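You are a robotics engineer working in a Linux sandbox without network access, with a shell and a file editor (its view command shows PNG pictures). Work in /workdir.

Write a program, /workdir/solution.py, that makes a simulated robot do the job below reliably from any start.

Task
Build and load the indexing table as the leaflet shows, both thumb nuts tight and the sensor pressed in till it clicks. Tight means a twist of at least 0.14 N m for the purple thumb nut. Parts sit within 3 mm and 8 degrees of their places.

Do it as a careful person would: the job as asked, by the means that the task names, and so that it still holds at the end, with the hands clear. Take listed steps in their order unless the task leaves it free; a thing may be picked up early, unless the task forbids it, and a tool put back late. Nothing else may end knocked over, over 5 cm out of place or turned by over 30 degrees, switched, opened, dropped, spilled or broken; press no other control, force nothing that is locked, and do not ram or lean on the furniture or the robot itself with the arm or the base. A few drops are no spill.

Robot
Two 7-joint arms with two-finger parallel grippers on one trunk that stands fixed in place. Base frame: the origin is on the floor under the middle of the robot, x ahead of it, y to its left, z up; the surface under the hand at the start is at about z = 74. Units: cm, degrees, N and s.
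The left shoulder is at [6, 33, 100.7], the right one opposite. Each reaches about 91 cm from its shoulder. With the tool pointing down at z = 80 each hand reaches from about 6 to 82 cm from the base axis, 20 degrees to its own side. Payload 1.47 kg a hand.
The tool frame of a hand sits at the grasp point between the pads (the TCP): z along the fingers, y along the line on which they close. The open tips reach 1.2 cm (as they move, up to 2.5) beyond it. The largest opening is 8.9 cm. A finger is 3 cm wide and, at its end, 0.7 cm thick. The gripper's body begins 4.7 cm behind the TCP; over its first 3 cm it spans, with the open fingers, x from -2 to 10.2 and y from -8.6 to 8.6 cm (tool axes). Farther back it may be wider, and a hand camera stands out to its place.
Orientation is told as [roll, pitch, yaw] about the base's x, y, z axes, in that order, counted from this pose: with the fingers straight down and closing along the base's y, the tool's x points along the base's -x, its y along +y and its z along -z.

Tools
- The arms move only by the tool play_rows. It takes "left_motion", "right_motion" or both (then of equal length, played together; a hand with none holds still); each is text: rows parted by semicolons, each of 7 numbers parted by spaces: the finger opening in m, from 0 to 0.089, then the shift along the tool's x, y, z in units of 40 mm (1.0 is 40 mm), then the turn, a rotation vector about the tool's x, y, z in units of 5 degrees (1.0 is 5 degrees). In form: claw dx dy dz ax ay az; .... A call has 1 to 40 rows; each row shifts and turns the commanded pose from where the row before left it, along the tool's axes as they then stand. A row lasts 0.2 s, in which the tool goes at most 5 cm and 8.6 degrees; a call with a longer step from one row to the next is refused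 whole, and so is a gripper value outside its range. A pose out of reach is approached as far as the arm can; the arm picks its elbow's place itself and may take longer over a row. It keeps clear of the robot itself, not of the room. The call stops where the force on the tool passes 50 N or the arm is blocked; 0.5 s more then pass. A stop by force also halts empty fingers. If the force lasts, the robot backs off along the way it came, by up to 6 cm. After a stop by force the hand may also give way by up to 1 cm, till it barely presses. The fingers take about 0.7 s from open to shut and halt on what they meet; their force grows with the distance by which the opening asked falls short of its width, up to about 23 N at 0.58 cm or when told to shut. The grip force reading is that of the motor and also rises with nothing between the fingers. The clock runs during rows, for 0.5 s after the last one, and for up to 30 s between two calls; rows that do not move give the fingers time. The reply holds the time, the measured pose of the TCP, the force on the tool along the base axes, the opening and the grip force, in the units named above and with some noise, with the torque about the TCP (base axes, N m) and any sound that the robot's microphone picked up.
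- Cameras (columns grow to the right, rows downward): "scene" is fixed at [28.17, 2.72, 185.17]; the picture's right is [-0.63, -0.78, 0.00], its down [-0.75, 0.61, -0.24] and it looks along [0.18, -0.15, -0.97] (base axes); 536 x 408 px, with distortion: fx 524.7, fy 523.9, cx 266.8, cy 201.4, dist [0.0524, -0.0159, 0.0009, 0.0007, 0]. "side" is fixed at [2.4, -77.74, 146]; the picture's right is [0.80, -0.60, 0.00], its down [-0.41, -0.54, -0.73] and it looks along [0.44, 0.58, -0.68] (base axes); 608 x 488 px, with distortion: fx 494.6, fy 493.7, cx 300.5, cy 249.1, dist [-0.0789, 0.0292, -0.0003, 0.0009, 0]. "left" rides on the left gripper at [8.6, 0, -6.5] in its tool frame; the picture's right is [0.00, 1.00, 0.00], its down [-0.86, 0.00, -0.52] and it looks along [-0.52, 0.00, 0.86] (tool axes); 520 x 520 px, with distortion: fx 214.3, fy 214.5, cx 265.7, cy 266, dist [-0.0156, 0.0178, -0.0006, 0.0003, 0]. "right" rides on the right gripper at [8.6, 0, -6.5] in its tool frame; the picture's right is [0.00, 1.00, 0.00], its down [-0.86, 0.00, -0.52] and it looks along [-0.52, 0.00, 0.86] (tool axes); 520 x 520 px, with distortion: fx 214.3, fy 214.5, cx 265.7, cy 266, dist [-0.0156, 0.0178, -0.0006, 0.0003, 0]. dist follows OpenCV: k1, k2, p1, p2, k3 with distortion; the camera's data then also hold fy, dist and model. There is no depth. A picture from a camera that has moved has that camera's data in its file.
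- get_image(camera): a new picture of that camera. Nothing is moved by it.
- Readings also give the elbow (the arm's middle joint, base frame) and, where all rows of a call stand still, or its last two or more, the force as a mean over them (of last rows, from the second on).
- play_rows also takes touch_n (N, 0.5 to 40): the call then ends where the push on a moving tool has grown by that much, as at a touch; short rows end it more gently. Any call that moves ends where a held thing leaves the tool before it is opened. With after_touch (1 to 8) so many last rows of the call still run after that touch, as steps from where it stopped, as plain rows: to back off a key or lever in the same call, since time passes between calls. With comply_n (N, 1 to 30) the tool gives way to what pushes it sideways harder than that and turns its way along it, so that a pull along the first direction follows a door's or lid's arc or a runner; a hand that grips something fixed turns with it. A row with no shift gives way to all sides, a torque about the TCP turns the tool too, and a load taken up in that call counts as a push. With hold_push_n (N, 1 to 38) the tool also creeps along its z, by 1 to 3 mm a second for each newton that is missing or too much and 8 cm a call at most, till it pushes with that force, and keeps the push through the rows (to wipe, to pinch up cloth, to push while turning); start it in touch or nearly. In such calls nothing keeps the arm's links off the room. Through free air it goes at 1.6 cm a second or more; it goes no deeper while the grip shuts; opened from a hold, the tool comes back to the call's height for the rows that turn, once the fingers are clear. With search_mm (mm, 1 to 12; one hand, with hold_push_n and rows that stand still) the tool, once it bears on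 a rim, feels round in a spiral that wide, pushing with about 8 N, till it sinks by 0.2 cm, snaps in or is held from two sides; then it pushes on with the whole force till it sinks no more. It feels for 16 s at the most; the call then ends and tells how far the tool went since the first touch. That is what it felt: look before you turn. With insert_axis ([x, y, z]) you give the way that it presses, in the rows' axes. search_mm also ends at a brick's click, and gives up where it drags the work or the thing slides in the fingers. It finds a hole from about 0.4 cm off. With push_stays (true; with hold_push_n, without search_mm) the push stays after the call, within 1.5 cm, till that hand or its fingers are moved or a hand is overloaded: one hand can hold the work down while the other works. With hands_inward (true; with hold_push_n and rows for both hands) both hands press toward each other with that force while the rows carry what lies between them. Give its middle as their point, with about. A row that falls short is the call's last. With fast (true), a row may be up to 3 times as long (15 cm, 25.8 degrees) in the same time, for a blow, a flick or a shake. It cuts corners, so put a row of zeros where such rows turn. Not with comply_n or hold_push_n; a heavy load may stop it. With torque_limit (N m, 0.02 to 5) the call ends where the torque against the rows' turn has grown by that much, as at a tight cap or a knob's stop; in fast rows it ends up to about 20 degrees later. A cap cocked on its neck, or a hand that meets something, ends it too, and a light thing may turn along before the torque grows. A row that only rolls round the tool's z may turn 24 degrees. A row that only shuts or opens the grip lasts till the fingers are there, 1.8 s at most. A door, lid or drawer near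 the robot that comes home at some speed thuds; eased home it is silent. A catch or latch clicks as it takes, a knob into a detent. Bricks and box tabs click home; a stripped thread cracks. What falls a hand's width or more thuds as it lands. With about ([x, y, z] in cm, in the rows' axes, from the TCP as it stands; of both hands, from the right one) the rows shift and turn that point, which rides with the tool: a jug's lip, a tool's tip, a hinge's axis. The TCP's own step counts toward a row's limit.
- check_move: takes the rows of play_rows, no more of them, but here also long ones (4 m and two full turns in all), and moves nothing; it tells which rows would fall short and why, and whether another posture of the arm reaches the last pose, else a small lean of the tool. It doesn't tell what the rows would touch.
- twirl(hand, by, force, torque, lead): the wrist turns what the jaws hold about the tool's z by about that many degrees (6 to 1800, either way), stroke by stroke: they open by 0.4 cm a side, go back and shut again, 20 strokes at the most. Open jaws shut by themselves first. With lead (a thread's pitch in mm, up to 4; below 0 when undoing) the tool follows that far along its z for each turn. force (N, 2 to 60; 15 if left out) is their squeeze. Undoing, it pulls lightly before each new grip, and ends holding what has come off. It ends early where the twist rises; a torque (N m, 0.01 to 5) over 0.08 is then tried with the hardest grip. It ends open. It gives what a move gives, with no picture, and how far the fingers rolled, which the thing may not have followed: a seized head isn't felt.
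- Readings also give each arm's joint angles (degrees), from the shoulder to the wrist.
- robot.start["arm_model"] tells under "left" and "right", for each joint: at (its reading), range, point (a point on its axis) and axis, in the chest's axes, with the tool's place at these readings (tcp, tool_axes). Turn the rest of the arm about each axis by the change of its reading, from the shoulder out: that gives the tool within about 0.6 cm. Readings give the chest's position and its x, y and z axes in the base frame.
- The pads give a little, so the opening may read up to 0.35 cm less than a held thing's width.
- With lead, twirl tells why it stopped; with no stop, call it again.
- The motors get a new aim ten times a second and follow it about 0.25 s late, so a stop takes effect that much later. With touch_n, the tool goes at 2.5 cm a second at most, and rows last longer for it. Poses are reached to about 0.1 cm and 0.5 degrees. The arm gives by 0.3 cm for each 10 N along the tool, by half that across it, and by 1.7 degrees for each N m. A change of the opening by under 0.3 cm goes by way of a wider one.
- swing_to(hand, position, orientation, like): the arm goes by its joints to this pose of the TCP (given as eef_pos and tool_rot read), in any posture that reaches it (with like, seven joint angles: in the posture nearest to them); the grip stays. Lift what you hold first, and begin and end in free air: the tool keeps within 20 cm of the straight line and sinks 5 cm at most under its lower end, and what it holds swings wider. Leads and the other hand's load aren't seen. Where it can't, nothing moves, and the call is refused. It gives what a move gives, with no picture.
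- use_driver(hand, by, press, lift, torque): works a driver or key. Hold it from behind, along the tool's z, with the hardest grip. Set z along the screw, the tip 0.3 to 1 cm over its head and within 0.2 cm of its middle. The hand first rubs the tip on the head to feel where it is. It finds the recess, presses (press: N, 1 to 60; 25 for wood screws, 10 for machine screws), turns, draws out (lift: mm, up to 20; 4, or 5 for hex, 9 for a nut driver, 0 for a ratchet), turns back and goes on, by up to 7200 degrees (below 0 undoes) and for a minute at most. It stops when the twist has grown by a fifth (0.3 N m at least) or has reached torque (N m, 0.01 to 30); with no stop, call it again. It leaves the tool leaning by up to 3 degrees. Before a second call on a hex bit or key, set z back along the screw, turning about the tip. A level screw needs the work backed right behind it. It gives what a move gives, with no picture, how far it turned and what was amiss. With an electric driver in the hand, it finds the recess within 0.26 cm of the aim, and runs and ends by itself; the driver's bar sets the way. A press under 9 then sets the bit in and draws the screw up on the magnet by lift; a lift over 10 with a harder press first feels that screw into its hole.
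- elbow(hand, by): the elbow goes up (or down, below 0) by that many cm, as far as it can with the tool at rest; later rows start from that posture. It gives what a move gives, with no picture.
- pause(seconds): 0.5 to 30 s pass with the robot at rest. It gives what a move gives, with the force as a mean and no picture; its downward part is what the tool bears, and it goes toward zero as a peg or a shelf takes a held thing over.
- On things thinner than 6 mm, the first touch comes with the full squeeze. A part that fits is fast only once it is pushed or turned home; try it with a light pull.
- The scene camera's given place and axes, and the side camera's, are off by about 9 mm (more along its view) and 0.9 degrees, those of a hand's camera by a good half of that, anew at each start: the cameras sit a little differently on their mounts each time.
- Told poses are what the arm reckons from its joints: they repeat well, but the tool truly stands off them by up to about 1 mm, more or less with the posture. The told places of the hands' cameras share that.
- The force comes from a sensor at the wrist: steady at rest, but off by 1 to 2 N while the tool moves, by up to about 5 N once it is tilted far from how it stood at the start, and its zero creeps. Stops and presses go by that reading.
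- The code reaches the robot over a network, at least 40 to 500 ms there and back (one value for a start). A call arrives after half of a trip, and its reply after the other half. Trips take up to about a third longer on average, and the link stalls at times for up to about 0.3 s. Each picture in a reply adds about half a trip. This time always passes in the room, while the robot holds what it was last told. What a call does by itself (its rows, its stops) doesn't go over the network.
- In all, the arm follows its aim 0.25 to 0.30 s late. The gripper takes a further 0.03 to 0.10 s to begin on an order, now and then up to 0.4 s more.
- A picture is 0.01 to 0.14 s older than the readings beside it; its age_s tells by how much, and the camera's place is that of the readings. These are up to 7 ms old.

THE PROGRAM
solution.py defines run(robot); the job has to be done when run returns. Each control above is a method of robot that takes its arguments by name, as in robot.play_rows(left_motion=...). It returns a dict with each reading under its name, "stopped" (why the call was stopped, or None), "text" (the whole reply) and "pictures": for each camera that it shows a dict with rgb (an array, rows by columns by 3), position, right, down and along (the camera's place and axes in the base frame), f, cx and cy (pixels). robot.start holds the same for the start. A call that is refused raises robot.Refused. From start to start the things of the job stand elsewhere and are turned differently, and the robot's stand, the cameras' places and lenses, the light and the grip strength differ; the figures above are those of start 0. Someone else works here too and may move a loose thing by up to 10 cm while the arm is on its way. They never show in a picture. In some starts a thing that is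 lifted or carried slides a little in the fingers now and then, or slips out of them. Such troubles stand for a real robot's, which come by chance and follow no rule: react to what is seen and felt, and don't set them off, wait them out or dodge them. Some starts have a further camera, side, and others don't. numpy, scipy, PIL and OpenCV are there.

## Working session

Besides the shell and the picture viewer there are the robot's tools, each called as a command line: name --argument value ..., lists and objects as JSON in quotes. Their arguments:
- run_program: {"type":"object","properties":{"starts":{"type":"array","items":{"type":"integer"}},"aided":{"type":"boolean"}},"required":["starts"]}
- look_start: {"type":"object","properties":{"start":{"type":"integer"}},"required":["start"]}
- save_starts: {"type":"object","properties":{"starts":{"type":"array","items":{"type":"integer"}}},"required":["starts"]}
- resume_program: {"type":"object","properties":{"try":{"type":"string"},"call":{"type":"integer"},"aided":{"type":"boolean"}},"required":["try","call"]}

Start 0 reads:
time_s: 0.0
left_eef_pos: [46.2, 2.7, 103.33]
left_tool_rot: [0.0, -0.1, 0.0]
left_ft_force: [0.0, 0.0, 0.0]
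left_torque: [0.0, 0.0, 0.0]
left_gripper_width: 8.89
left_finger_force: 0.2
left_joint angles: [26.1, 4.8, 11.5, 100.5, -1.0, 74.8, -142.2]
left_elbow: [12.3, 28.69, 129.49]
right_eef_pos: [44.67, -36.2, 104.2]
right_tool_rot: [-0.1, -0.1, 0.1]
right_ft_force: [0.0, 0.0, 0.0]
right_torque: [0.0, 0.0, 0.0]
right_gripper_width: 8.89
right_finger_force: 0.1
right_joint angles: [-68.0, -31.3, 50.2, 121.5, 23.8, 80.4, 153.5]
right_elbow: [5.09, -20.12, 127.51]
chest position: [-0.02, 0.02, 100.69]
chest axes: [[1.0, 0.0, 0.0], [0.0, 1.0, 0.0], [0.0, 0.0, 1.0]]
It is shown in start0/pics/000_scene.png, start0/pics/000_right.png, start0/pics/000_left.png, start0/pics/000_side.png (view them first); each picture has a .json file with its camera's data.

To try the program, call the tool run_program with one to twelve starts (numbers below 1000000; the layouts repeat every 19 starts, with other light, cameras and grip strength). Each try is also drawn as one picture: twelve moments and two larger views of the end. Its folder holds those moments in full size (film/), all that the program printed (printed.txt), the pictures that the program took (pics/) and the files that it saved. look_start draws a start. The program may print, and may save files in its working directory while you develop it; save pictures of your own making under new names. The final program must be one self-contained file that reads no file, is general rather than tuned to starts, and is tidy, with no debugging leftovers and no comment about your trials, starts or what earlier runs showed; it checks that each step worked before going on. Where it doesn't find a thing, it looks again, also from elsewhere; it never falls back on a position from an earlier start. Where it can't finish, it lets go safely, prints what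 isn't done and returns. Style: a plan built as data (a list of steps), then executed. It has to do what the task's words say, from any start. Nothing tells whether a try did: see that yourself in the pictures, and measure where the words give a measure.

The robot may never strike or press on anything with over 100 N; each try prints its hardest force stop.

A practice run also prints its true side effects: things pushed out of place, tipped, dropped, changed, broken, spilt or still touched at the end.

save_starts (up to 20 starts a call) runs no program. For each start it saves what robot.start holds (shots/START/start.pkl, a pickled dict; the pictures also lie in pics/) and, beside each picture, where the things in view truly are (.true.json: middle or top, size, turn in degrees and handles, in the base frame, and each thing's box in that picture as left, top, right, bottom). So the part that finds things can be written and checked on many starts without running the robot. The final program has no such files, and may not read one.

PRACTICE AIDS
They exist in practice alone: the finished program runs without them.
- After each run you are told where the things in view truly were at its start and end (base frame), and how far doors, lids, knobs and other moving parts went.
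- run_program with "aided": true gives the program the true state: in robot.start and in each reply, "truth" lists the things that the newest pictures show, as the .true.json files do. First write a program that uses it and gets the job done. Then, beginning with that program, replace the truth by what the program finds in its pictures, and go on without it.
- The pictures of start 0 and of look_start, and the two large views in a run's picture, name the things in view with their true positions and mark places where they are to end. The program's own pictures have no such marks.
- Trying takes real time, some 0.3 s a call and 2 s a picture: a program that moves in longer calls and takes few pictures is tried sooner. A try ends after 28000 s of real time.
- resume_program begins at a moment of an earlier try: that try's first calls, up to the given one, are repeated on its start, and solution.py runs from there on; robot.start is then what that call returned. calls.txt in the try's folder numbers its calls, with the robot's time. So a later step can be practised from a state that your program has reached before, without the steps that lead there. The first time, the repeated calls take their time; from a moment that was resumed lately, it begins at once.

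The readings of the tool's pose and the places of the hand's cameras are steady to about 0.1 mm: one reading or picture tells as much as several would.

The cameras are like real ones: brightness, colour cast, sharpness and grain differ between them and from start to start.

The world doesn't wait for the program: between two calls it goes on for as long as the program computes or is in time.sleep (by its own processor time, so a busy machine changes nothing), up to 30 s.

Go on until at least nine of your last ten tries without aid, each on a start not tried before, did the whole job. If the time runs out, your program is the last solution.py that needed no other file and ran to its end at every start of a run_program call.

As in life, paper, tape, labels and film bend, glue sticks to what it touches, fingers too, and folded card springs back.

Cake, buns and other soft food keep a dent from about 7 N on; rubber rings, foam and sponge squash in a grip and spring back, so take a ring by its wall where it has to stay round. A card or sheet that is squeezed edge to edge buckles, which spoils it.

```bash
cd /workdir; ls -laR . | head -50; cat start0/pics/*.json; nproc; free -g; python3 -V; pip list 2>/dev/null
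```

```text
.:
total 16
drwxr-xr-x  4 agent agent 4096 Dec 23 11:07 .
drwxr-xr-x 22 root  root  4096 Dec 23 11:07 ..
drwxr-xr-x  2 agent agent 4096 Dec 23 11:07 pics
drwxr-xr-x  3 agent agent 4096 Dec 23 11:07 start0

./pics:
total 8
drwxr-xr-x 2 agent agent 4096 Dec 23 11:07 .
drwxr-xr-x 4 agent agent 4096 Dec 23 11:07 ..

./start0:
total 12
drwxr-xr-x 3 agent agent 4096 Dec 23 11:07 .
drwxr-xr-x 4 agent agent 4096 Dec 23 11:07 ..
drwxr-xr-x 2 agent agent 4096 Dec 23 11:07 pics

./start0/pics:
total 1520
drwxr-xr-x 2 agent agent   4096 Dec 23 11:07 .
drwxr-xr-x 3 agent agent   4096 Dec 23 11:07 ..
-rw-r--r-- 1 agent agent    273 Jan  1  1970 000_left.json
-rw-r--r-- 1 agent agent 366394 Jan  1  1970 000_left.png
-rw-r--r-- 1 agent agent    274 Jan  1  1970 000_right.json
-rw-r--r-- 1 agent agent 391339 Jan  1  1970 000_right.png
-rw-r--r-- 1 agent agent    274 Jan  1  1970 000_scene.json
-rw-r--r-- 1 agent agent 349763 Jan  1  1970 000_scene.png
-rw-r--r-- 1 agent agent    272 Jan  1  1970 000_side.json
-rw-r--r-- 1 agent agent 414716 Jan  1  1970 000_side.png
{"position": [37.56, 2.76, 109.86], "right": [-0.0008, 1.0, -0.0015], "down": [0.8552, 0.0015, 0.5184], "along": [0.5184, -0.0008, -0.8552], "f": 214.3, "cx": 265.7, "cy": 266.0, "fy": 214.5, "dist": [-0.0156, 0.0178, -0.0006, 0.0003, 0], "model": "radial", "age_s": 0.036}{"position": [36.03, -36.2, 110.62], "right": [-0.0017, 1.0, -0.0026], "down": [0.8548, 0.0027, 0.5189], "along": [0.5189, -0.0012, -0.8548], "f": 214.3, "cx": 265.7, "cy": 266.0, "fy": 214.5, "dist": [-0.0156, 0.0178, -0.0006, 0.0003, 0], "model": "radial", "age_s": 0.053}{"position": [28.17, 2.72, 185.17], "right": [-0.6314, -0.7755, 0.0], "down": [-0.7535, 0.6135, -0.2364], "along": [0.1833, -0.1493, -0.9717], "f": 524.7, "cx": 266.8, "cy": 201.4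, "fy": 523.9, "dist": [0.0524, -0.0159, 0.0009, 0.0007, 0], "model": "radial", "age_s": 0.082}{"position": [2.4, -77.74, 146.0], "right": [0.7979, -0.6028, 0.0], "down": [-0.4105, -0.5434, -0.7322], "along": [0.4414, 0.5843, -0.681], "f": 494.6, "cx": 300.5, "cy": 249.1, "fy": 493.7, "dist": [-0.0789, 0.0292, -0.0003, 0.0009, 0], "model": "radial", "age_s": 0.071}2
               total        used        free      shared  buff/cache   available
Mem:               3           0           3           0           0           3
Swap:              0           0           0
Python 3.13.15
```

View /workdir/start0/pics/000_scene.png

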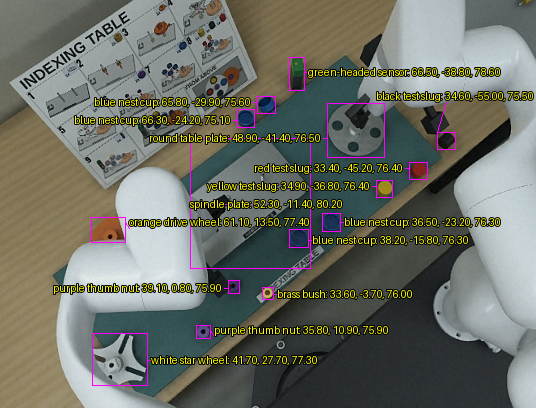

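View /workdir/start0/pics/000_right.png

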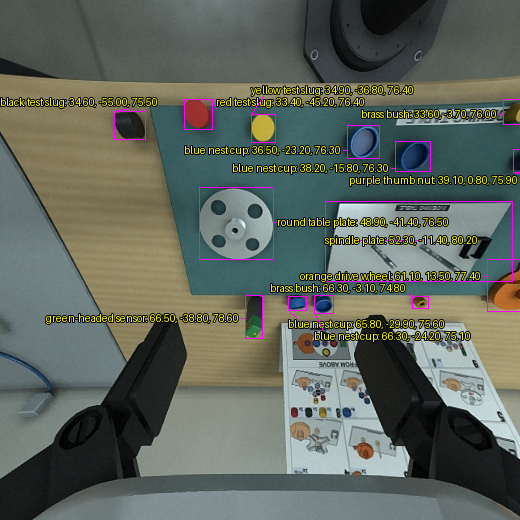

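View /workdir/start0/pics/000_left.png

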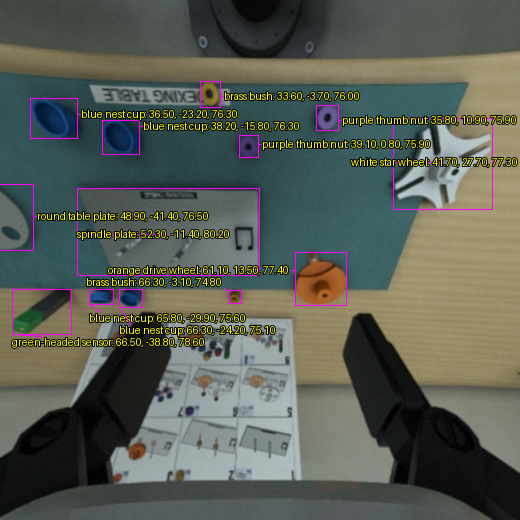

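View /workdir/start0/pics/000_side.png

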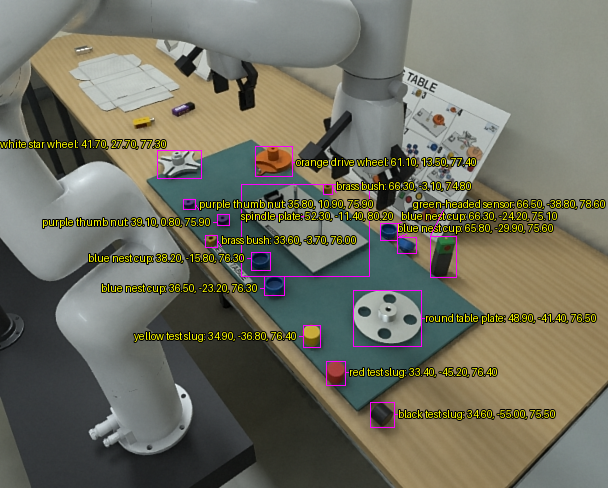

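save_starts --starts '[0,1,2,3,4,5,6,7,8,9,10,11,12,13,14,15,16,17,18,19]'

```text
shots/0: start.pkl, pics/000_scene.true.json, pics/000_right.true.json, pics/000_left.true.json, pics/000_side.true.json
shots/1: start.pkl, pics/000_scene.true.json, pics/000_right.true.json, pics/000_left.true.json, pics/000_side.true.json
shots/2: start.pkl, pics/000_scene.true.json, pics/000_right.true.json, pics/000_left.true.json, pics/000_side.true.json
shots/3: start.pkl, pics/000_scene.true.json, pics/000_right.true.json, pics/000_left.true.json, pics/000_side.true.json
shots/4: start.pkl, pics/000_scene.true.json, pics/000_right.true.json, pics/000_left.true.json, pics/000_side.true.json
shots/5: start.pkl, pics/000_scene.true.json, pics/000_right.true.json, pics/000_left.true.json, pics/000_side.true.json
shots/6: start.pkl, pics/000_scene.true.json, pics/000_right.true.json, pics/000_left.true.json, pics/000_side.true.json
shots/7: start.pkl, pics/000_scene.true.json, pics/000_right.true.json, pics/000_left.true.json, pics/000_side.true.json
shots/8: start.pkl, pics/000_scene.true.json, pics/000_right.true.json, pics/000_left.true.json, pics/000_side.true.json
shots/9: start.pkl, pics/000_scene.true.json, pics/000_right.true.json, pics/000_left.true.json, pics/000_side.true.json
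shots/10: start.pkl, pics/000_scene.true.json, pics/000_right.true.json, pics/000_left.true.json, pics/000_side.true.json
shots/11: start.pkl, pics/000_scene.true.json, pics/000_right.true.json, pics/000_left.true.json, pics/000_side.true.json
shots/12: start.pkl, pics/000_scene.true.json, pics/000_right.true.json, pics/000_left.true.json, pics/000_side.true.json
shots/13: start.pkl, pics/000_scene.true.json, pics/000_right.true.json, pics/000_left.true.json, pics/000_side.true.json
shots/14: start.pkl, pics/000_scene.true.json, pics/000_right.true.json, pics/000_left.true.json, pics/000_side.true.json
shots/15: start.pkl, pics/000_scene.true.json, pics/000_right.true.json, pics/000_left.true.json, pics/000_side.true.json
shots/16: start.pkl, pics/000_scene.true.json, pics/000_right.true.json, pics/000_left.true.json, pics/000_side.true.json
shots/17: start.pkl, pics/000_scene.true.json, pics/000_right.true.json, pics/000_left.true.json, pics/000_side.true.json
shots/18: start.pkl, pics/000_scene.true.json, pics/000_right.true.json, pics/000_left.true.json, pics/000_side.true.json
shots/19: start.pkl, pics/000_scene.true.json, pics/000_right.true.json, pics/000_left.true.json, pics/000_side.true.json
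```

```bash
cd /workdir; ls -R shots | head -40; cat shots/0/pics/*scene*.true.json; python3 -c "
import numpy, scipy, cv2, PIL; print(numpy.__version__, scipy.__version__, cv2.__version__, PIL.__version__)"; python3 -c "import matplotlib"; python3 -c "import torch"; which gcc g++ cc
```

```text
shots:
0
1
10
11
12
13
14
15
16
17
18
19
2
3
4
5
6
7
8
9

shots/0:
pics
start.pkl

shots/0/pics:
000_left.json
000_left.png
000_left.true.json
000_right.json
000_right.png
000_right.true.json
000_scene.json
000_scene.png
000_scene.true.json
000_side.json
000_side.png
000_side.true.json

{"time_s": 0.0, "things": [{"name": "spindle plate", "centre": [52.3, -11.4, 80.2], "size": [26.8, 15.0, 10.0], "yaw": -90.0, "tilt": 0, "foot_top_z": [75.2, 85.2], "box": [190, 138, 310, 268]}, {"name": "brass bush", "centre": [33.6, -3.7, 76.0], "size": [2.2, 2.1, 1.6], "yaw": 148.0, "tilt": 0, "foot_top_z": [75.2, 76.8], "box": [262, 287, 273, 299]}, {"name": "brass bush", "centre": [66.3, -3.1, 74.8], "size": [2.2, 2.1, 1.6], "yaw": -159.0, "tilt": 0, "foot_top_z": [74.0, 75.6]}, {"name": "orange drive wheel", "centre": [61.1, 13.5, 77.4], "size": [11.4, 9.4, 4.5], "yaw": -160.0, "tilt": 0, "foot_top_z": [75.2, 79.7], "box": [91, 217, 125, 242]}, {"name": "white star wheel", "centre": [41.7, 27.7, 77.3], "size": [10.0, 10.0, 4.2], "yaw": 167.0, "tilt": 0, "foot_top_z": [75.2, 79.3], "box": [92, 333, 147, 385]}, {"name": "round table plate", "centre": [48.9, -41.4, 76.5], "size": [12.4, 12.4, 2.6], "yaw": 39.0, "tilt": 0, "foot_top_z": [75.2, 77.8], "box": [327, 103, 384, 157]}, {"name": "blue nest cup", "centre": [65.8, -29.9, 75.6], "size": [3.7, 3.7, 2.3], "yaw": -168.0, "tilt": 38, "foot_top_z": [73.5, 77.6], "box": [257, 96, 275, 113]}, {"name": "blue nest cup", "centre": [38.2, -15.8, 76.3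], "size": [3.7, 3.7, 2.3], "yaw": -123.0, "tilt": 0, "foot_top_z": [75.2, 77.5], "box": [289, 229, 308, 247]}, {"name": "blue nest cup", "centre": [66.3, -24.2, 75.1], "size": [3.7, 3.7, 2.3], "yaw": 15.0, "tilt": 0, "foot_top_z": [74.0, 76.3], "box": [237, 109, 254, 127]}, {"name": "blue nest cup", "centre": [36.5, -23.2, 76.3], "size": [3.7, 3.7, 2.3], "yaw": -100.0, "tilt": 0, "foot_top_z": [75.2, 77.5], "box": [322, 213, 340, 231]}, {"name": "red test slug", "centre": [33.4, -45.2, 76.4], "size": [3.0, 3.0, 2.4], "yaw": -117.0, "tilt": 0, "foot_top_z": [75.2, 77.6], "box": [409, 162, 427, 179]}, {"name": "black test slug", "centre": [34.6, -55.0, 75.5], "size": [3.0, 3.0, 2.4], "yaw": -176.0, "tilt": 90, "foot_top_z": [73.4, 77.6], "box": [437, 132, 455, 149]}, {"name": "yellow test slug", "centre": [34.9, -36.8, 76.4], "size": [3.0, 3.0, 2.4], "yaw": 51.0, "tilt": 0, "foot_top_z": [75.2, 77.6], "box": [376, 180, 392, 197]}, {"name": "purple thumb nut", "centre": [35.8, 10.9, 75.9], "size": [2.5, 2.5, 1.5], "yaw": -114.0, "tilt": 0, "foot_top_z": [75.2, 76.7], "box": [196, 325, 210, 338]}, {"name": "purple thumb nut", "centre": [39.1, 0.8, 75.9], "size": [2.5, 2.5, 1.5], "yaw": -76.0, "tilt": 0, "foot_top_z": [75.2, 76.7], "box": [228, 280, 239, 293]}, {"name": "green-headed sensor", "centre": [66.5, -38.8, 78.6], "size": [2.2, 3.3, 9.2], "yaw": -120.0, "tilt": 0, "foot_top_z": [74.0, 83.2], "box": [289, 57, 304, 90]}]}2.3.5 1.16.1 4.12.0 12.3.0Traceback (most recent call last):
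  File "<string>", line 1, in <module>
    import matplotlib
ModuleNotFoundError: No module named 'matplotlib'
Traceback (most recent call last):
  File "<string>", line 1, in <module>
    import torch
ModuleNotFoundError: No module named 'torch'
which: no gcc in (/usr/local/sbin:/usr/local/bin:/usr/sbin:/usr/bin:/sbin:/bin)
which: no g++ in (/usr/local/sbin:/usr/local/bin:/usr/sbin:/usr/bin:/sbin:/bin)
which: no cc in (/usr/local/sbin:/usr/local/bin:/usr/sbin:/usr/bin:/sbin:/bin)
```

```bash
cd /workdir; cat > /tmp/a.py <<'E'
import pickle, json, glob, numpy as np, cv2
s=pickle.load(open('shots/0/start.pkl','rb'))
for k,v in s.items():
    if k=='pictures':
        for c,p in v.items(): print(c,{a:(b.shape if a=='rgb' else b) for a,b in p.items()})
    else: print(k,':',v)
for i in range(20):
    th={}
    for f in glob.glob(f'shots/{i}/pics/*.true.json'):
        for t in json.load(open(f))['things']:
            th[(t['name'],tuple(t['centre']))]=t
    s=pickle.load(open(f'shots/{i}/start.pkl','rb'))
    print('---',i,s['left_eef_pos'],s['right_eef_pos'],s.get('chest position'),list(s['pictures']))
    for k in sorted(th):
        t=th[k]; print('  ',t['name'],t['centre'],t['size'],t['yaw'],t['tilt'],t['foot_top_z'],{a:b for a,b in t.items() if a not in('name','centre','size','yaw','tilt','foot_top_z','box')} or '')
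    if i==3:break
E
python3 /tmp/a.py
```

```text
stopped : None
text : time_s: 0.0
left_eef_pos: [46.2, 2.7, 103.33]
left_tool_rot: [0.0, -0.1, 0.0]
left_ft_force: [0.0, 0.0, 0.0]
left_torque: [0.0, 0.0, 0.0]
left_gripper_width: 8.89
left_finger_force: 0.2
left_joint angles: [26.1, 4.8, 11.5, 100.5, -1.0, 74.8, -142.2]
left_elbow: [12.3, 28.69, 129.49]
right_eef_pos: [44.67, -36.2, 104.2]
right_tool_rot: [-0.1, -0.1, 0.1]
right_ft_force: [0.0, 0.0, 0.0]
right_torque: [0.0, 0.0, 0.0]
right_gripper_width: 8.89
right_finger_force: 0.1
right_joint angles: [-68.0, -31.3, 50.2, 121.5, 23.8, 80.4, 153.5]
right_elbow: [5.09, -20.12, 127.51]
chest position: [-0.02, 0.02, 100.69]
chest axes: [[1.0, 0.0, 0.0], [0.0, 1.0, 0.0], [0.0, 0.0, 1.0]]
time_s : 0.0
left_eef_pos : [46.2, 2.7, 103.33]
left_tool_rot : [0.0, -0.1, 0.0]
left_ft_force : [0.0, 0.0, 0.0]
left_torque : [0.0, 0.0, 0.0]
left_gripper_width : 8.89
left_finger_force : 0.2
left_joint angles : [26.1, 4.8, 11.5, 100.5, -1.0, 74.8, -142.2]
left_elbow : [12.3, 28.69, 129.49]
right_eef_pos : [44.67, -36.2, 104.2]
right_tool_rot : [-0.1, -0.1, 0.1]
right_ft_force : [0.0, 0.0, 0.0]
right_torque : [0.0, 0.0, 0.0]
right_gripper_width : 8.89
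right_finger_force : 0.1
right_joint angles : [-68.0, -31.3, 50.2, 121.5, 23.8, 80.4, 153.5]
right_elbow : [5.09, -20.12, 127.51]
chest position : [-0.02, 0.02, 100.69]
chest axes : [[1.0, 0.0, 0.0], [0.0, 1.0, 0.0], [0.0, 0.0, 1.0]]
scene {'position': array([ 28.17,   2.72, 185.17]), 'right': array([-0.6314, -0.7755,  0.    ]), 'down': array([-0.7535,  0.6135, -0.2364]), 'along': array([ 0.1833, -0.1493, -0.9717]), 'f': 524.7, 'cx': 266.8, 'cy': 201.4, 'fy': 523.9, 'dist': array([ 0.0524, -0.0159,  0.0009,  0.0007,  0.    ]), 'model': 'radial', 'age_s': 0.082, 'rgb': (408, 536, 3)}
right {'position': array([ 36.03, -36.2 , 110.62]), 'right': array([-0.0017,  1.    , -0.0026]), 'down': array([0.8548, 0.0027, 0.5189]), 'along': array([ 0.5189, -0.0012, -0.8548]), 'f': 214.3, 'cx': 265.7, 'cy': 266.0, 'fy': 214.5, 'dist': array([-0.0156,  0.0178, -0.0006,  0.0003,  0.    ]), 'model': 'radial', 'age_s': 0.053, 'rgb': (520, 520, 3)}
left {'position': array([ 37.56,   2.76, 109.86]), 'right': array([-8.0e-04,  1.0e+00, -1.5e-03]), 'down': array([0.8552, 0.0015, 0.5184]), 'along': array([ 5.184e-01, -8.000e-04, -8.552e-01]), 'f': 214.3, 'cx': 265.7, 'cy': 266.0, 'fy': 214.5, 'dist': array([-0.0156,  0.0178, -0.0006,  0.0003,  0.    ]), 'model': 'radial', 'age_s': 0.036, 'rgb': (520, 520, 3)}
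side {'position': array([  2.4 , -77.74, 146.  ]), 'right': array([ 0.7979, -0.6028,  0.    ]), 'down': array([-0.4105, -0.5434, -0.7322]), 'along': array([ 0.4414,  0.5843, -0.681 ]), 'f': 494.6, 'cx': 300.5, 'cy': 249.1, 'fy': 493.7, 'dist': array([-0.0789,  0.0292, -0.0003,  0.0009,  0.    ]), 'model': 'radial', 'age_s': 0.071, 'rgb': (488, 608, 3)}
arm_model : {'left': {'at': [26.09, 4.77, 11.45, 100.48, -1.01, 74.77, -142.23], 'range': [[-175.0, 175.0], [-116.0, 118.0], [-175.0, 175.0], [-3.0, 181.0], [-175.0, 175.0], [-95.0, 178.0], [-175.0, 175.0]], 'point': [[6.0, 33.0, 0.0], [6.0, 33.0, 0.0], [8.19, 31.93, 29.2], [12.34, 28.74, 28.77], [40.15, 7.36, 27.3], [40.15, 7.36, 27.3], [46.18, 2.7, 17.61]], 'axis': [[0.0, 0.0, -1.0], [0.4398, 0.8981, 0.0], [-0.0747, 0.0366, -0.9965], [0.6087, 0.7932, -0.0165], [-0.7631, 0.591, 0.2614], [0.6125, 0.7905, 0.0006], [-0.0015, 0.0004, 1.0]], 'slides': [False, False, False, False, False, False, False], 'tcp': [46.2, 2.69, 2.63], 'tool_axes': [[-1.0, -0.0001, -0.0015], [-0.0001, 1.0, -0.0004], [0.0015, -0.0004, -1.0]]}, 'right': {'at': [-68.03, -31.27, 50.22, 121.53, 23.82, 80.42, 153.53], 'range': [[-175.0, 175.0], [-116.0, 118.0], [-175.0, 175.0], [-3.0, 181.0], [-175.0, 175.0], [-95.0, 178.0], [-175.0, 175.0]], 'point': [[6.0, -33.0, 0.0], [6.0, -33.0, 0.0], [0.31, -18.9, 25.04], [5.13, -20.05, 26.79], [37.82, -32.79, 28.17], [37.82, -32.79, 28.17], [44.65, -36.19, 18.49]], 'axis': [[0.0, 0.0, 1.0], [0.9274, 0.3742, 0.0], [-0.1942, 0.4813, 0.8548], [0.3476, 0.8486, -0.3989], [0.8835, -0.4389, -0.1639], [0.4448, 0.8956, -0.0006], [0.0021, -0.0017, -1.0]], 'slides': [False, False, False, False, False, False, False], 'tcp': [44.68, -36.21, 3.51], 'tool_axes': [[-1.0, -0.0009, -0.0021], [-0.0009, 1.0, -0.0017], [0.0021, -0.0017,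 -1.0]]}}
--- 0 [46.2, 2.7, 103.33] [44.67, -36.2, 104.2] [-0.02, 0.02, 100.69] ['scene', 'right', 'left', 'side']
   black test slug [34.6, -55.0, 75.5] [3.0, 3.0, 2.4] -176.0 90 [73.4, 77.6] 
   blue nest cup [36.5, -23.2, 76.3] [3.7, 3.7, 2.3] -100.0 0 [75.2, 77.5] 
   blue nest cup [38.2, -15.8, 76.3] [3.7, 3.7, 2.3] -123.0 0 [75.2, 77.5] 
   blue nest cup [65.8, -29.9, 75.6] [3.7, 3.7, 2.3] -168.0 38 [73.5, 77.6] 
   blue nest cup [66.3, -24.2, 75.1] [3.7, 3.7, 2.3] 15.0 0 [74.0, 76.3] 
   brass bush [33.6, -3.7, 76.0] [2.2, 2.1, 1.6] 148.0 0 [75.2, 76.8] 
   brass bush [66.3, -3.1, 74.8] [2.2, 2.1, 1.6] -159.0 0 [74.0, 75.6] 
   green-headed sensor [66.5, -38.8, 78.6] [2.2, 3.3, 9.2] -120.0 0 [74.0, 83.2] 
   orange drive wheel [61.1, 13.5, 77.4] [11.4, 9.4, 4.5] -160.0 0 [75.2, 79.7] 
   purple thumb nut [35.8, 10.9, 75.9] [2.5, 2.5, 1.5] -114.0 0 [75.2, 76.7] 
   purple thumb nut [39.1, 0.8, 75.9] [2.5, 2.5, 1.5] -76.0 0 [75.2, 76.7] 
   red test slug [33.4, -45.2, 76.4] [3.0, 3.0, 2.4] -117.0 0 [75.2, 77.6] 
   round table plate [48.9, -41.4, 76.5] [12.4, 12.4, 2.6] 39.0 0 [75.2, 77.8] 
   spindle plate [52.3, -11.4, 80.2] [26.8, 15.0, 10.0] -90.0 0 [75.2, 85.2] 
   white star wheel [41.7, 27.7, 77.3] [10.0, 10.0, 4.2] 167.0 0 [75.2, 79.3] 
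   yellow test slug [34.9, -36.8, 76.4] [3.0, 3.0, 2.4] 51.0 0 [75.2, 77.6] 
--- 1 [39.08, -2.62, 106.91] [33.7, -31.62, 113.02] [-0.01, -0.01, 100.68] ['scene', 'right', 'left', 'side']
   black test slug [34.1, -54.4, 75.2] [3.0, 3.0, 2.4] 6.0 0 [74.0, 76.4] 
   blue nest cup [24.1, -51.8, 75.6] [3.7, 3.7, 2.3] 170.0 45 [73.2, 78.0] 
   blue nest cup [28.2, -28.3, 76.3] [3.7, 3.7, 2.3] -154.0 0 [75.2, 77.5] 
   blue nest cup [30.9, -9.4, 76.3] [3.7, 3.7, 2.3] 176.0 0 [75.2, 77.5] 
   blue nest cup [41.2, -27.3, 76.3] [3.7, 3.7, 2.3] -81.0 0 [75.2, 77.5] 
   brass bush [25.9, -16.6, 76.0] [2.2, 2.1, 1.6] 30.0 0 [75.2, 76.8] 
   brass bush [53.8, 1.0, 76.0] [2.2, 2.1, 1.6] -152.0 0 [75.2, 76.8] 
   green-headed sensor [26.1, -33.8, 79.8] [2.2, 3.3, 9.2] -127.0 0 [75.2, 84.4] 
   orange drive wheel [49.6, 15.2, 77.4] [11.4, 9.4, 4.5] 171.0 0 [75.2, 79.7] 
   purple thumb nut [31.1, -14.9, 75.9] [2.5, 2.5, 1.5] 37.0 0 [75.2, 76.7] 
   purple thumb nut [32.1, 4.6, 75.9] [2.5, 2.5, 1.5] 165.0 0 [75.2, 76.7] 
   red test slug [47.6, -28.1, 76.4] [3.0, 3.0, 2.4] 121.0 0 [75.2, 77.6] 
   round table plate [53.9, -44.7, 76.5] [12.4, 12.4, 2.6] -104.0 11 [73.8, 79.1] 
   spindle plate [42.5, -10.5, 80.2] [26.8, 15.0, 10.0] -92.0 0 [75.2, 85.2] 
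   white star wheel [29.3, 23.6, 77.3] [10.0, 10.0, 4.2] 54.0 0 [75.2, 79.3] 
   yellow test slug [22.3, -41.3, 76.4] [3.0, 3.0, 2.4] -12.0 0 [75.2, 77.6] 
--- 2 [39.17, 0.71, 112.92] [40.93, -50.38, 113.54] [-0.0, 0.0, 100.71] ['scene', 'right', 'left', 'side']
   black test slug [40.3, -58.9, 75.2] [3.0, 3.0, 2.4] -51.0 0 [74.0, 76.4] 
   blue nest cup [39.0, -40.4, 76.3] [3.7, 3.7, 2.3] -77.0 0 [75.2, 77.5] 
   blue nest cup [40.6, -52.0, 76.3] [3.7, 3.7, 2.3] -147.0 0 [75.2, 77.5] 
   blue nest cup [46.5, -39.4, 76.3] [3.7, 3.7, 2.3] 101.0 0 [75.2, 77.5] 
   blue nest cup [58.4, -30.7, 76.3] [3.7, 3.7, 2.3] 164.0 0 [75.2, 77.5] 
   brass bush [61.6, -24.4, 74.8] [2.2, 2.1, 1.6] 55.0 0 [74.0, 75.6] 
   brass bush [62.0, -4.3, 74.8] [2.2, 2.1, 1.6] 102.0 0 [74.0, 75.6] 
   green-headed sensor [57.1, -40.7, 79.8] [2.2, 3.3, 9.2] -171.0 0 [75.2, 84.4] 
   orange drive wheel [51.7, 11.3, 77.4] [11.4, 9.4, 4.5] 91.0 0 [75.2, 79.7] 
   purple thumb nut [28.2, -18.5, 75.9] [2.5, 2.5, 1.5] -80.0 0 [75.2, 76.7] 
   purple thumb nut [31.6, -12.8, 75.9] [2.5, 2.5, 1.5] -77.0 0 [75.2, 76.7] 
   red test slug [29.4, -42.6, 76.4] [3.0, 3.0, 2.4] 103.0 0 [75.2, 77.6] 
   round table plate [56.3, -52.8, 76.5] [12.4, 12.4, 2.6] 140.0 0 [75.2, 77.8] 
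   spindle plate [47.3, -16.4, 80.2] [26.8, 15.0, 10.0] -90.0 0 [75.2, 85.2] 
   white star wheel [35.5, 20.5, 77.3] [10.0, 10.0, 4.2] -147.0 0 [75.2, 79.3] 
   yellow test slug [35.1, -6.5, 76.4] [3.0, 3.0, 2.4] 132.0 0 [75.2, 77.6] 
--- 3 [37.07, 12.61, 112.42] [39.56, -23.97, 108.04] [0.01, -0.01, 100.71] ['scene', 'right', 'left', 'side']
   black test slug [44.8, -15.6, 76.4] [3.0, 3.0, 2.4] -103.0 0 [75.2, 77.6] 
   blue nest cup [45.2, -21.4, 76.3] [3.7, 3.7, 2.3] -46.0 0 [75.2, 77.5] 
   blue nest cup [46.6, -48.3, 75.3] [3.7, 3.7, 2.3] 80.0 13 [73.8, 76.9] 
   blue nest cup [56.6, -31.7, 76.3] [3.7, 3.7, 2.3] 93.0 0 [75.2, 77.5] 
   blue nest cup [76.3, -11.4, 75.1] [3.7, 3.7, 2.3] 3.0 0 [74.0, 76.3] 
   brass bush [64.7, 19.8, 76.0] [2.2, 2.1, 1.6] 126.0 0 [75.2, 76.8] 
   brass bush [68.5, 15.6, 76.0] [2.2, 2.1, 1.6] -32.0 0 [75.2, 76.8] 
   green-headed sensor [74.2, -18.4, 79.8] [2.2, 3.3, 9.2] -55.0 0 [75.2, 84.4] 
   orange drive wheel [72.9, 27.9, 77.4] [11.4, 9.4, 4.5] 82.0 0 [75.2, 79.7] 
   purple thumb nut [51.5, 11.2, 75.9] [2.5, 2.5, 1.5] -121.0 0 [75.2, 76.7] 
   purple thumb nut [77.1, 2.5, 74.7] [2.5, 2.5, 1.5] -61.0 0 [74.0, 75.5] 
   red test slug [57.9, -48.8, 75.2] [3.0, 3.0, 2.4] 80.0 0 [74.0, 76.4] 
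   round table plate [69.6, -36.3, 76.5] [12.4, 12.4, 2.6] 50.0 0 [75.2, 77.8] 
   spindle plate [62.3, -6.4, 80.2] [26.8, 15.0, 10.0] -90.0 0 [75.2, 85.2] 
   white star wheel [56.0, 21.8, 77.3] [10.0, 10.0, 4.2] 168.0 0 [75.2, 79.3] 
   yellow test slug [50.4, -10.2, 76.4] [3.0, 3.0, 2.4] 118.0 0 [75.2, 77.6] 
```

```bash
cd /workdir; cat > /tmp/a.py <<'E'
import pickle, json, glob, numpy as np, cv2
ims=[]
for i in range(20):
    th={}
    for f in glob.glob(f'shots/{i}/pics/*.true.json'):
        for t in json.load(open(f))['things']:
            th[(t['name'],tuple(t['centre']))]=t
    s=pickle.load(open(f'shots/{i}/start.pkl','rb'))
    print('---',i,len(th),s['left_eef_pos'],s['right_eef_pos'],s.get('chest position'),list(s['pictures']))
    print('   '+'; '.join(f"{t['name'].split()[0][:3]}{t['name'].split()[-1][:4]} {t['centre'][0]:.0f},{t['centre'][1]:.0f},{t['foot_top_z'][0]}"+(f" T{t['tilt']}" if t['tilt'] else '')+(f" Y{t['yaw']}" if 'spindle' in t['name'] else '') for k,t in sorted(th.items())))
    im=s['pictures']['scene']['rgb'][:,:,::-1].copy()
    im=cv2.resize(im,(536,408))
    cv2.putText(im,str(i),(5,400),0,1,(0,255,255),2)
    ims.append(im)
for j in range(0,20,6):
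    l=ims[j:j+6]
    while len(l)<6:l.append(l[0]*0)
    cv2.imwrite(f'/tmp/m{j//6}.png',np.vstack([np.hstack(l[:3]),np.hstack(l[3:])]))
E
python3 /tmp/a.py
```

```text
--- 0 16 [46.2, 2.7, 103.33] [44.67, -36.2, 104.2] [-0.02, 0.02, 100.69] ['scene', 'right', 'left', 'side']
   blaslug 35,-55,73.4 T90; blucup 36,-23,75.2; blucup 38,-16,75.2; blucup 66,-30,73.5 T38; blucup 66,-24,74.0; brabush 34,-4,75.2; brabush 66,-3,74.0; gresens 66,-39,74.0; orawhee 61,14,75.2; purnut 36,11,75.2; purnut 39,1,75.2; redslug 33,-45,75.2; rouplat 49,-41,75.2; spiplat 52,-11,75.2 Y-90.0; whiwhee 42,28,75.2; yelslug 35,-37,75.2
--- 1 16 [39.08, -2.62, 106.91] [33.7, -31.62, 113.02] [-0.01, -0.01, 100.68] ['scene', 'right', 'left', 'side']
   blaslug 34,-54,74.0; blucup 24,-52,73.2 T45; blucup 28,-28,75.2; blucup 31,-9,75.2; blucup 41,-27,75.2; brabush 26,-17,75.2; brabush 54,1,75.2; gresens 26,-34,75.2; orawhee 50,15,75.2; purnut 31,-15,75.2; purnut 32,5,75.2; redslug 48,-28,75.2; rouplat 54,-45,73.8 T11; spiplat 42,-10,75.2 Y-92.0; whiwhee 29,24,75.2; yelslug 22,-41,75.2
--- 2 16 [39.17, 0.71, 112.92] [40.93, -50.38, 113.54] [-0.0, 0.0, 100.71] ['scene', 'right', 'left', 'side']
   blaslug 40,-59,74.0; blucup 39,-40,75.2; blucup 41,-52,75.2; blucup 46,-39,75.2; blucup 58,-31,75.2; brabush 62,-24,74.0; brabush 62,-4,74.0; gresens 57,-41,75.2; orawhee 52,11,75.2; purnut 28,-18,75.2; purnut 32,-13,75.2; redslug 29,-43,75.2; rouplat 56,-53,75.2; spiplat 47,-16,75.2 Y-90.0; whiwhee 36,20,75.2; yelslug 35,-6,75.2
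--- 3 16 [37.07, 12.61, 112.42] [39.56, -23.97, 108.04] [0.01, -0.01, 100.71] ['scene', 'right', 'left', 'side']
   blaslug 45,-16,75.2; blucup 45,-21,75.2; blucup 47,-48,73.8 T13; blucup 57,-32,75.2; blucup 76,-11,74.0; brabush 65,20,75.2; brabush 68,16,75.2; gresens 74,-18,75.2; orawhee 73,28,75.2; purnut 52,11,75.2; purnut 77,2,74.0; redslug 58,-49,74.0; rouplat 70,-36,75.2; spiplat 62,-6,75.2 Y-90.0; whiwhee 56,22,75.2; yelslug 50,-10,75.2
--- 4 16 [45.39, 8.89, 103.18] [37.69, -26.83, 110.68] [-0.0, -0.01, 100.69] ['scene', 'right', 'left', 'side']
   blaslug 44,-33,75.2; blucup 30,-30,75.2; blucup 32,-49,74.0; blucup 32,-40,75.2; blucup 48,-25,75.2; brabush 31,-11,75.2; brabush 60,-21,74.0; gresens 37,-18,75.2; orawhee 58,29,75.2; purnut 30,9,75.2; purnut 33,-0,75.2; redslug 39,-51,73.7 T90; rouplat 57,-43,75.2; spiplat 47,-6,75.2 Y-90.0; whiwhee 33,32,75.2; yelslug 33,-6,75.2
--- 5 16 [35.58, 16.37, 112.93] [41.69, -20.18, 104.38] [0.0, 0.01, 100.71] ['scene', 'right', 'left', 'side']
   blaslug 38,-20,75.2; blucup 25,-25,75.2; blucup 27,-15,75.2; blucup 29,-2,75.2; blucup 34,-37,75.2; brabush 35,-10,75.2; brabush 40,27,75.2; gresens 43,-18,75.2; orawhee 52,36,75.2; purnut 29,-7,75.2; purnut 31,28,75.2; redslug 31,-27,75.2; rouplat 48,-34,75.2; spiplat 49,0,75.2 Y97.0; whiwhee 33,39,75.2; yelslug 34,-2,75.2
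--- 6 16 [39.11, -1.62, 113.53] [46.17, -42.1, 107.5] [0.01, -0.0, 100.71] ['scene', 'right', 'left', 'side']
   blaslug 23,-41,75.2; blucup 26,-20,75.2; blucup 27,-59,74.0; blucup 30,-30,75.2; blucup 34,-56,75.2; brabush 54,-4,75.2; brabush 54,-28,75.2; gresens 32,-20,75.2; orawhee 57,15,73.9 T10; purnut 32,-14,75.2; purnut 56,-17,73.8 T90; redslug 30,-48,75.2; rouplat 44,-44,75.2; spiplat 42,-16,75.2 Y-90.0; whiwhee 32,21,75.2; yelslug 31,3,75.2
--- 7 16 [44.21, 13.79, 105.06] [42.0, -19.4, 108.06] [0.01, -0.0, 100.71] ['scene', 'right', 'left', 'side']
   blaslug 52,-26,75.2; blucup 37,-23,75.2; blucup 39,4,75.2; blucup 43,-48,73.7 T13; blucup 44,-34,75.2; brabush 66,-18,73.7 T90; brabush 67,13,74.0; gresens 69,-24,74.0 T75; orawhee 59,29,75.2; purnut 66,18,74.0; purnut 67,-1,74.0; redslug 38,-42,75.2; rouplat 64,-41,75.2; spiplat 52,-6,75.2 Y-90.0; whiwhee 38,30,75.2; yelslug 34,-16,75.2
--- 8 16 [45.15, 10.12, 104.73] [39.41, -24.21, 107.75] [0.0, -0.0, 100.7] ['scene', 'right', 'left', 'side']
   blaslug 49,-32,75.2; blucup 36,-48,73.2 T44; blucup 46,-25,75.2; blucup 47,-43,75.2; blucup 64,-26,75.2; brabush 33,10,75.2; brabush 67,-2,74.0; gresens 38,-24,75.2; orawhee 60,24,75.2; purnut 43,7,75.2; purnut 49,30,75.2; redslug 35,-32,75.2; rouplat 66,-38,73.6 T10; spiplat 46,-6,75.2 Y174.0; whiwhee 40,32,75.2; yelslug 55,10,75.2
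--- 9 16 [46.26, 1.49, 103.45] [48.03, -40.6, 104.95] [-0.0, -0.0, 100.71] ['scene', 'right', 'left', 'side']
   blaslug 23,-21,75.2; blucup 30,-19,75.2; blucup 32,-58,73.3 T41; blucup 45,-34,75.2; blucup 54,-32,75.2; brabush 26,-10,75.2; brabush 45,8,75.2; gresens 56,-6,74.0; orawhee 51,19,75.2; purnut 30,-8,75.2; purnut 52,6,75.2; redslug 44,-42,75.2; rouplat 48,-55,75.2; spiplat 42,-16,75.2 Y-90.0; whiwhee 35,16,75.2; yelslug 33,-42,75.2
--- 10 16 [38.06, 9.33, 112.55] [39.19, -24.66, 104.52] [0.01, -0.02, 100.7] ['scene', 'right', 'left', 'side']
   blaslug 35,-41,75.2; blucup 35,-27,75.2; blucup 37,-13,75.2; blucup 54,-26,75.2; blucup 64,-8,75.2; brabush 38,7,75.2; brabush 42,17,75.2; gresens 64,-16,75.2; orawhee 56,25,75.2; purnut 51,11,75.2; purnut 66,1,73.4 T50; redslug 36,-50,74.0; rouplat 60,-40,75.2; spiplat 53,-7,75.2 Y-90.0; whiwhee 38,28,75.2; yelslug 39,-2,75.2
--- 11 16 [42.9, 17.26, 106.94] [35.67, -16.01, 109.65] [-0.02, -0.02, 100.69] ['scene', 'right', 'left', 'side']
   blaslug 27,-48,73.4 T90; blucup 24,-16,75.2; blucup 27,-31,75.2; blucup 31,-9,75.2; blucup 34,-47,73.5 T34; brabush 36,16,75.2; brabush 42,18,75.2; gresens 59,-19,74.0 T90; orawhee 48,33,75.2; purnut 30,10,75.2; purnut 32,2,75.2; redslug 24,-24,75.2; rouplat 48,-35,75.2; spiplat 42,-5,75.2 Y-89.0; whiwhee 29,27,75.2; yelslug 24,6,75.2
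--- 12 16 [45.75, -6.92, 104.36] [32.49, -38.27, 113.65] [-0.03, 0.0, 100.71] ['scene', 'right', 'left', 'side']
   blaslug 32,-30,75.2; blucup 33,-54,74.0; blucup 36,-47,75.2; blucup 38,-36,75.2; blucup 61,-21,74.0; brabush 34,-14,75.2; brabush 37,-8,75.2; gresens 53,-33,75.2; orawhee 39,11,75.2; purnut 33,-2,75.2; purnut 61,1,73.7 T90; redslug 41,-54,74.0; rouplat 57,-47,75.2; spiplat 47,-11,75.2 Y-90.0; whiwhee 37,26,75.2; yelslug 58,-14,75.2
--- 13 16 [42.32, 18.69, 106.82] [44.22, -13.62, 106.33] [-0.02, 0.01, 100.69] ['scene', 'right', 'left', 'side']
   blaslug 29,-28,75.2; blucup 32,-41,75.2; blucup 36,-21,75.2; blucup 39,-40,75.2; blucup 61,-16,73.3 T37; brabush 58,17,75.2; brabush 59,-5,75.2; gresens 32,5,75.2; orawhee 54,26,75.2; purnut 34,0,75.2; purnut 47,16,75.2; redslug 54,-19,75.2; rouplat 55,-35,75.2; spiplat 48,-2,75.2 Y-91.0; whiwhee 33,30,75.2; yelslug 32,12,75.2
--- 14 16 [46.2, 2.39, 110.04] [38.92, -24.95, 108.94] [0.0, -0.01, 100.7] ['scene', 'right', 'left', 'side']
   blaslug 38,-34,75.2; blucup 34,-12,75.2; blucup 36,-20,75.2; blucup 37,-40,75.2; blucup 54,-52,75.2; brabush 40,-7,75.2; brabush 66,-16,73.7 T90; gresens 68,-2,73.9 T48; orawhee 59,25,75.2; purnut 41,-18,75.2; purnut 63,-9,75.2; redslug 36,-51,75.2; rouplat 65,-45,73.8 T11; spiplat 52,-13,75.2 Y-89.0; whiwhee 43,19,75.2; yelslug 35,-26,75.2
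--- 15 16 [48.98, 8.69, 105.3] [44.35, -35.11, 104.7] [0.01, -0.01, 100.72] ['scene', 'right', 'left', 'side']
   blaslug 24,-1,75.2; blucup 26,-25,75.2; blucup 26,-46,75.2; blucup 30,-34,75.2; blucup 30,-11,75.2; brabush 24,16,75.2; brabush 37,18,75.2; gresens 53,4,75.2; orawhee 44,30,75.2; purnut 31,-19,75.2; purnut 56,11,73.7 T90; redslug 50,-41,75.2; rouplat 51,-30,75.2; spiplat 43,-6,75.2 Y-89.0; whiwhee 26,24,75.2; yelslug 32,-45,75.2
--- 16 16 [38.91, -4.16, 107.3] [43.34, -47.22, 104.75] [-0.01, -0.01, 100.7] ['scene', 'right', 'left', 'side']
   blaslug 32,-30,75.2; blucup 34,-24,75.2; blucup 35,-48,75.2; blucup 58,-38,75.2; blucup 58,-32,75.2; brabush 61,-25,74.0; brabush 62,-1,73.7 T90; gresens 48,-42,75.2; orawhee 54,13,75.2; purnut 38,-1,75.2; purnut 60,-10,75.2; redslug 37,-39,75.2; rouplat 54,-52,75.2; spiplat 48,-19,75.2 Y-90.0; whiwhee 39,18,75.2; yelslug 29,-18,75.2
--- 17 16 [37.62, 10.64, 109.91] [36.98, -27.84, 109.28] [0.01, 0.0, 100.72] ['scene', 'right', 'left', 'side']
   blaslug 47,-22,75.2; blucup 32,-9,75.2; blucup 36,-20,75.2; blucup 37,-39,75.2; blucup 57,-20,75.2; brabush 30,1,75.2; brabush 35,-0,75.2; gresens 45,-44,74.0 T90; orawhee 55,29,75.2; purnut 29,25,75.2; purnut 31,8,75.2; redslug 28,-30,75.2; rouplat 58,-36,75.2; spiplat 47,1,75.2 Y-90.0; whiwhee 34,36,75.2; yelslug 60,-14,73.7 T29
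--- 18 16 [38.43, 7.62, 110.31] [38.6, -25.45, 108.88] [0.01, 0.0, 100.73] ['scene', 'right', 'left', 'side']
   blaslug 66,-25,74.0; blucup 38,-47,75.2; blucup 38,-22,75.2; blucup 47,-24,75.2; blucup 55,-18,75.2; brabush 63,-8,75.2; brabush 68,20,74.0; gresens 33,-37,75.2; orawhee 61,30,75.2; purnut 55,13,75.2; purnut 57,20,75.2; redslug 42,-34,75.2; rouplat 56,-40,75.2; spiplat 46,-5,75.2 Y-10.0; whiwhee 38,24,75.2; yelslug 34,12,75.2
--- 19 16 [46.27, 2.37, 103.29] [35.79, -29.34, 108.7] [-0.01, 0.0, 100.69] ['scene', 'right', 'left', 'side']
   blaslug 35,-55,73.4 T90; blucup 36,-23,75.2; blucup 38,-16,75.2; blucup 66,-30,73.5 T38; blucup 66,-24,74.0; brabush 34,-4,75.2; brabush 66,-3,74.0; gresens 66,-39,74.0; orawhee 61,14,75.2; purnut 36,11,75.2; purnut 39,1,75.2; redslug 33,-45,75.2; rouplat 49,-41,75.2; spiplat 52,-11,75.2 Y-90.0; whiwhee 42,28,75.2; yelslug 35,-37,75.2
```

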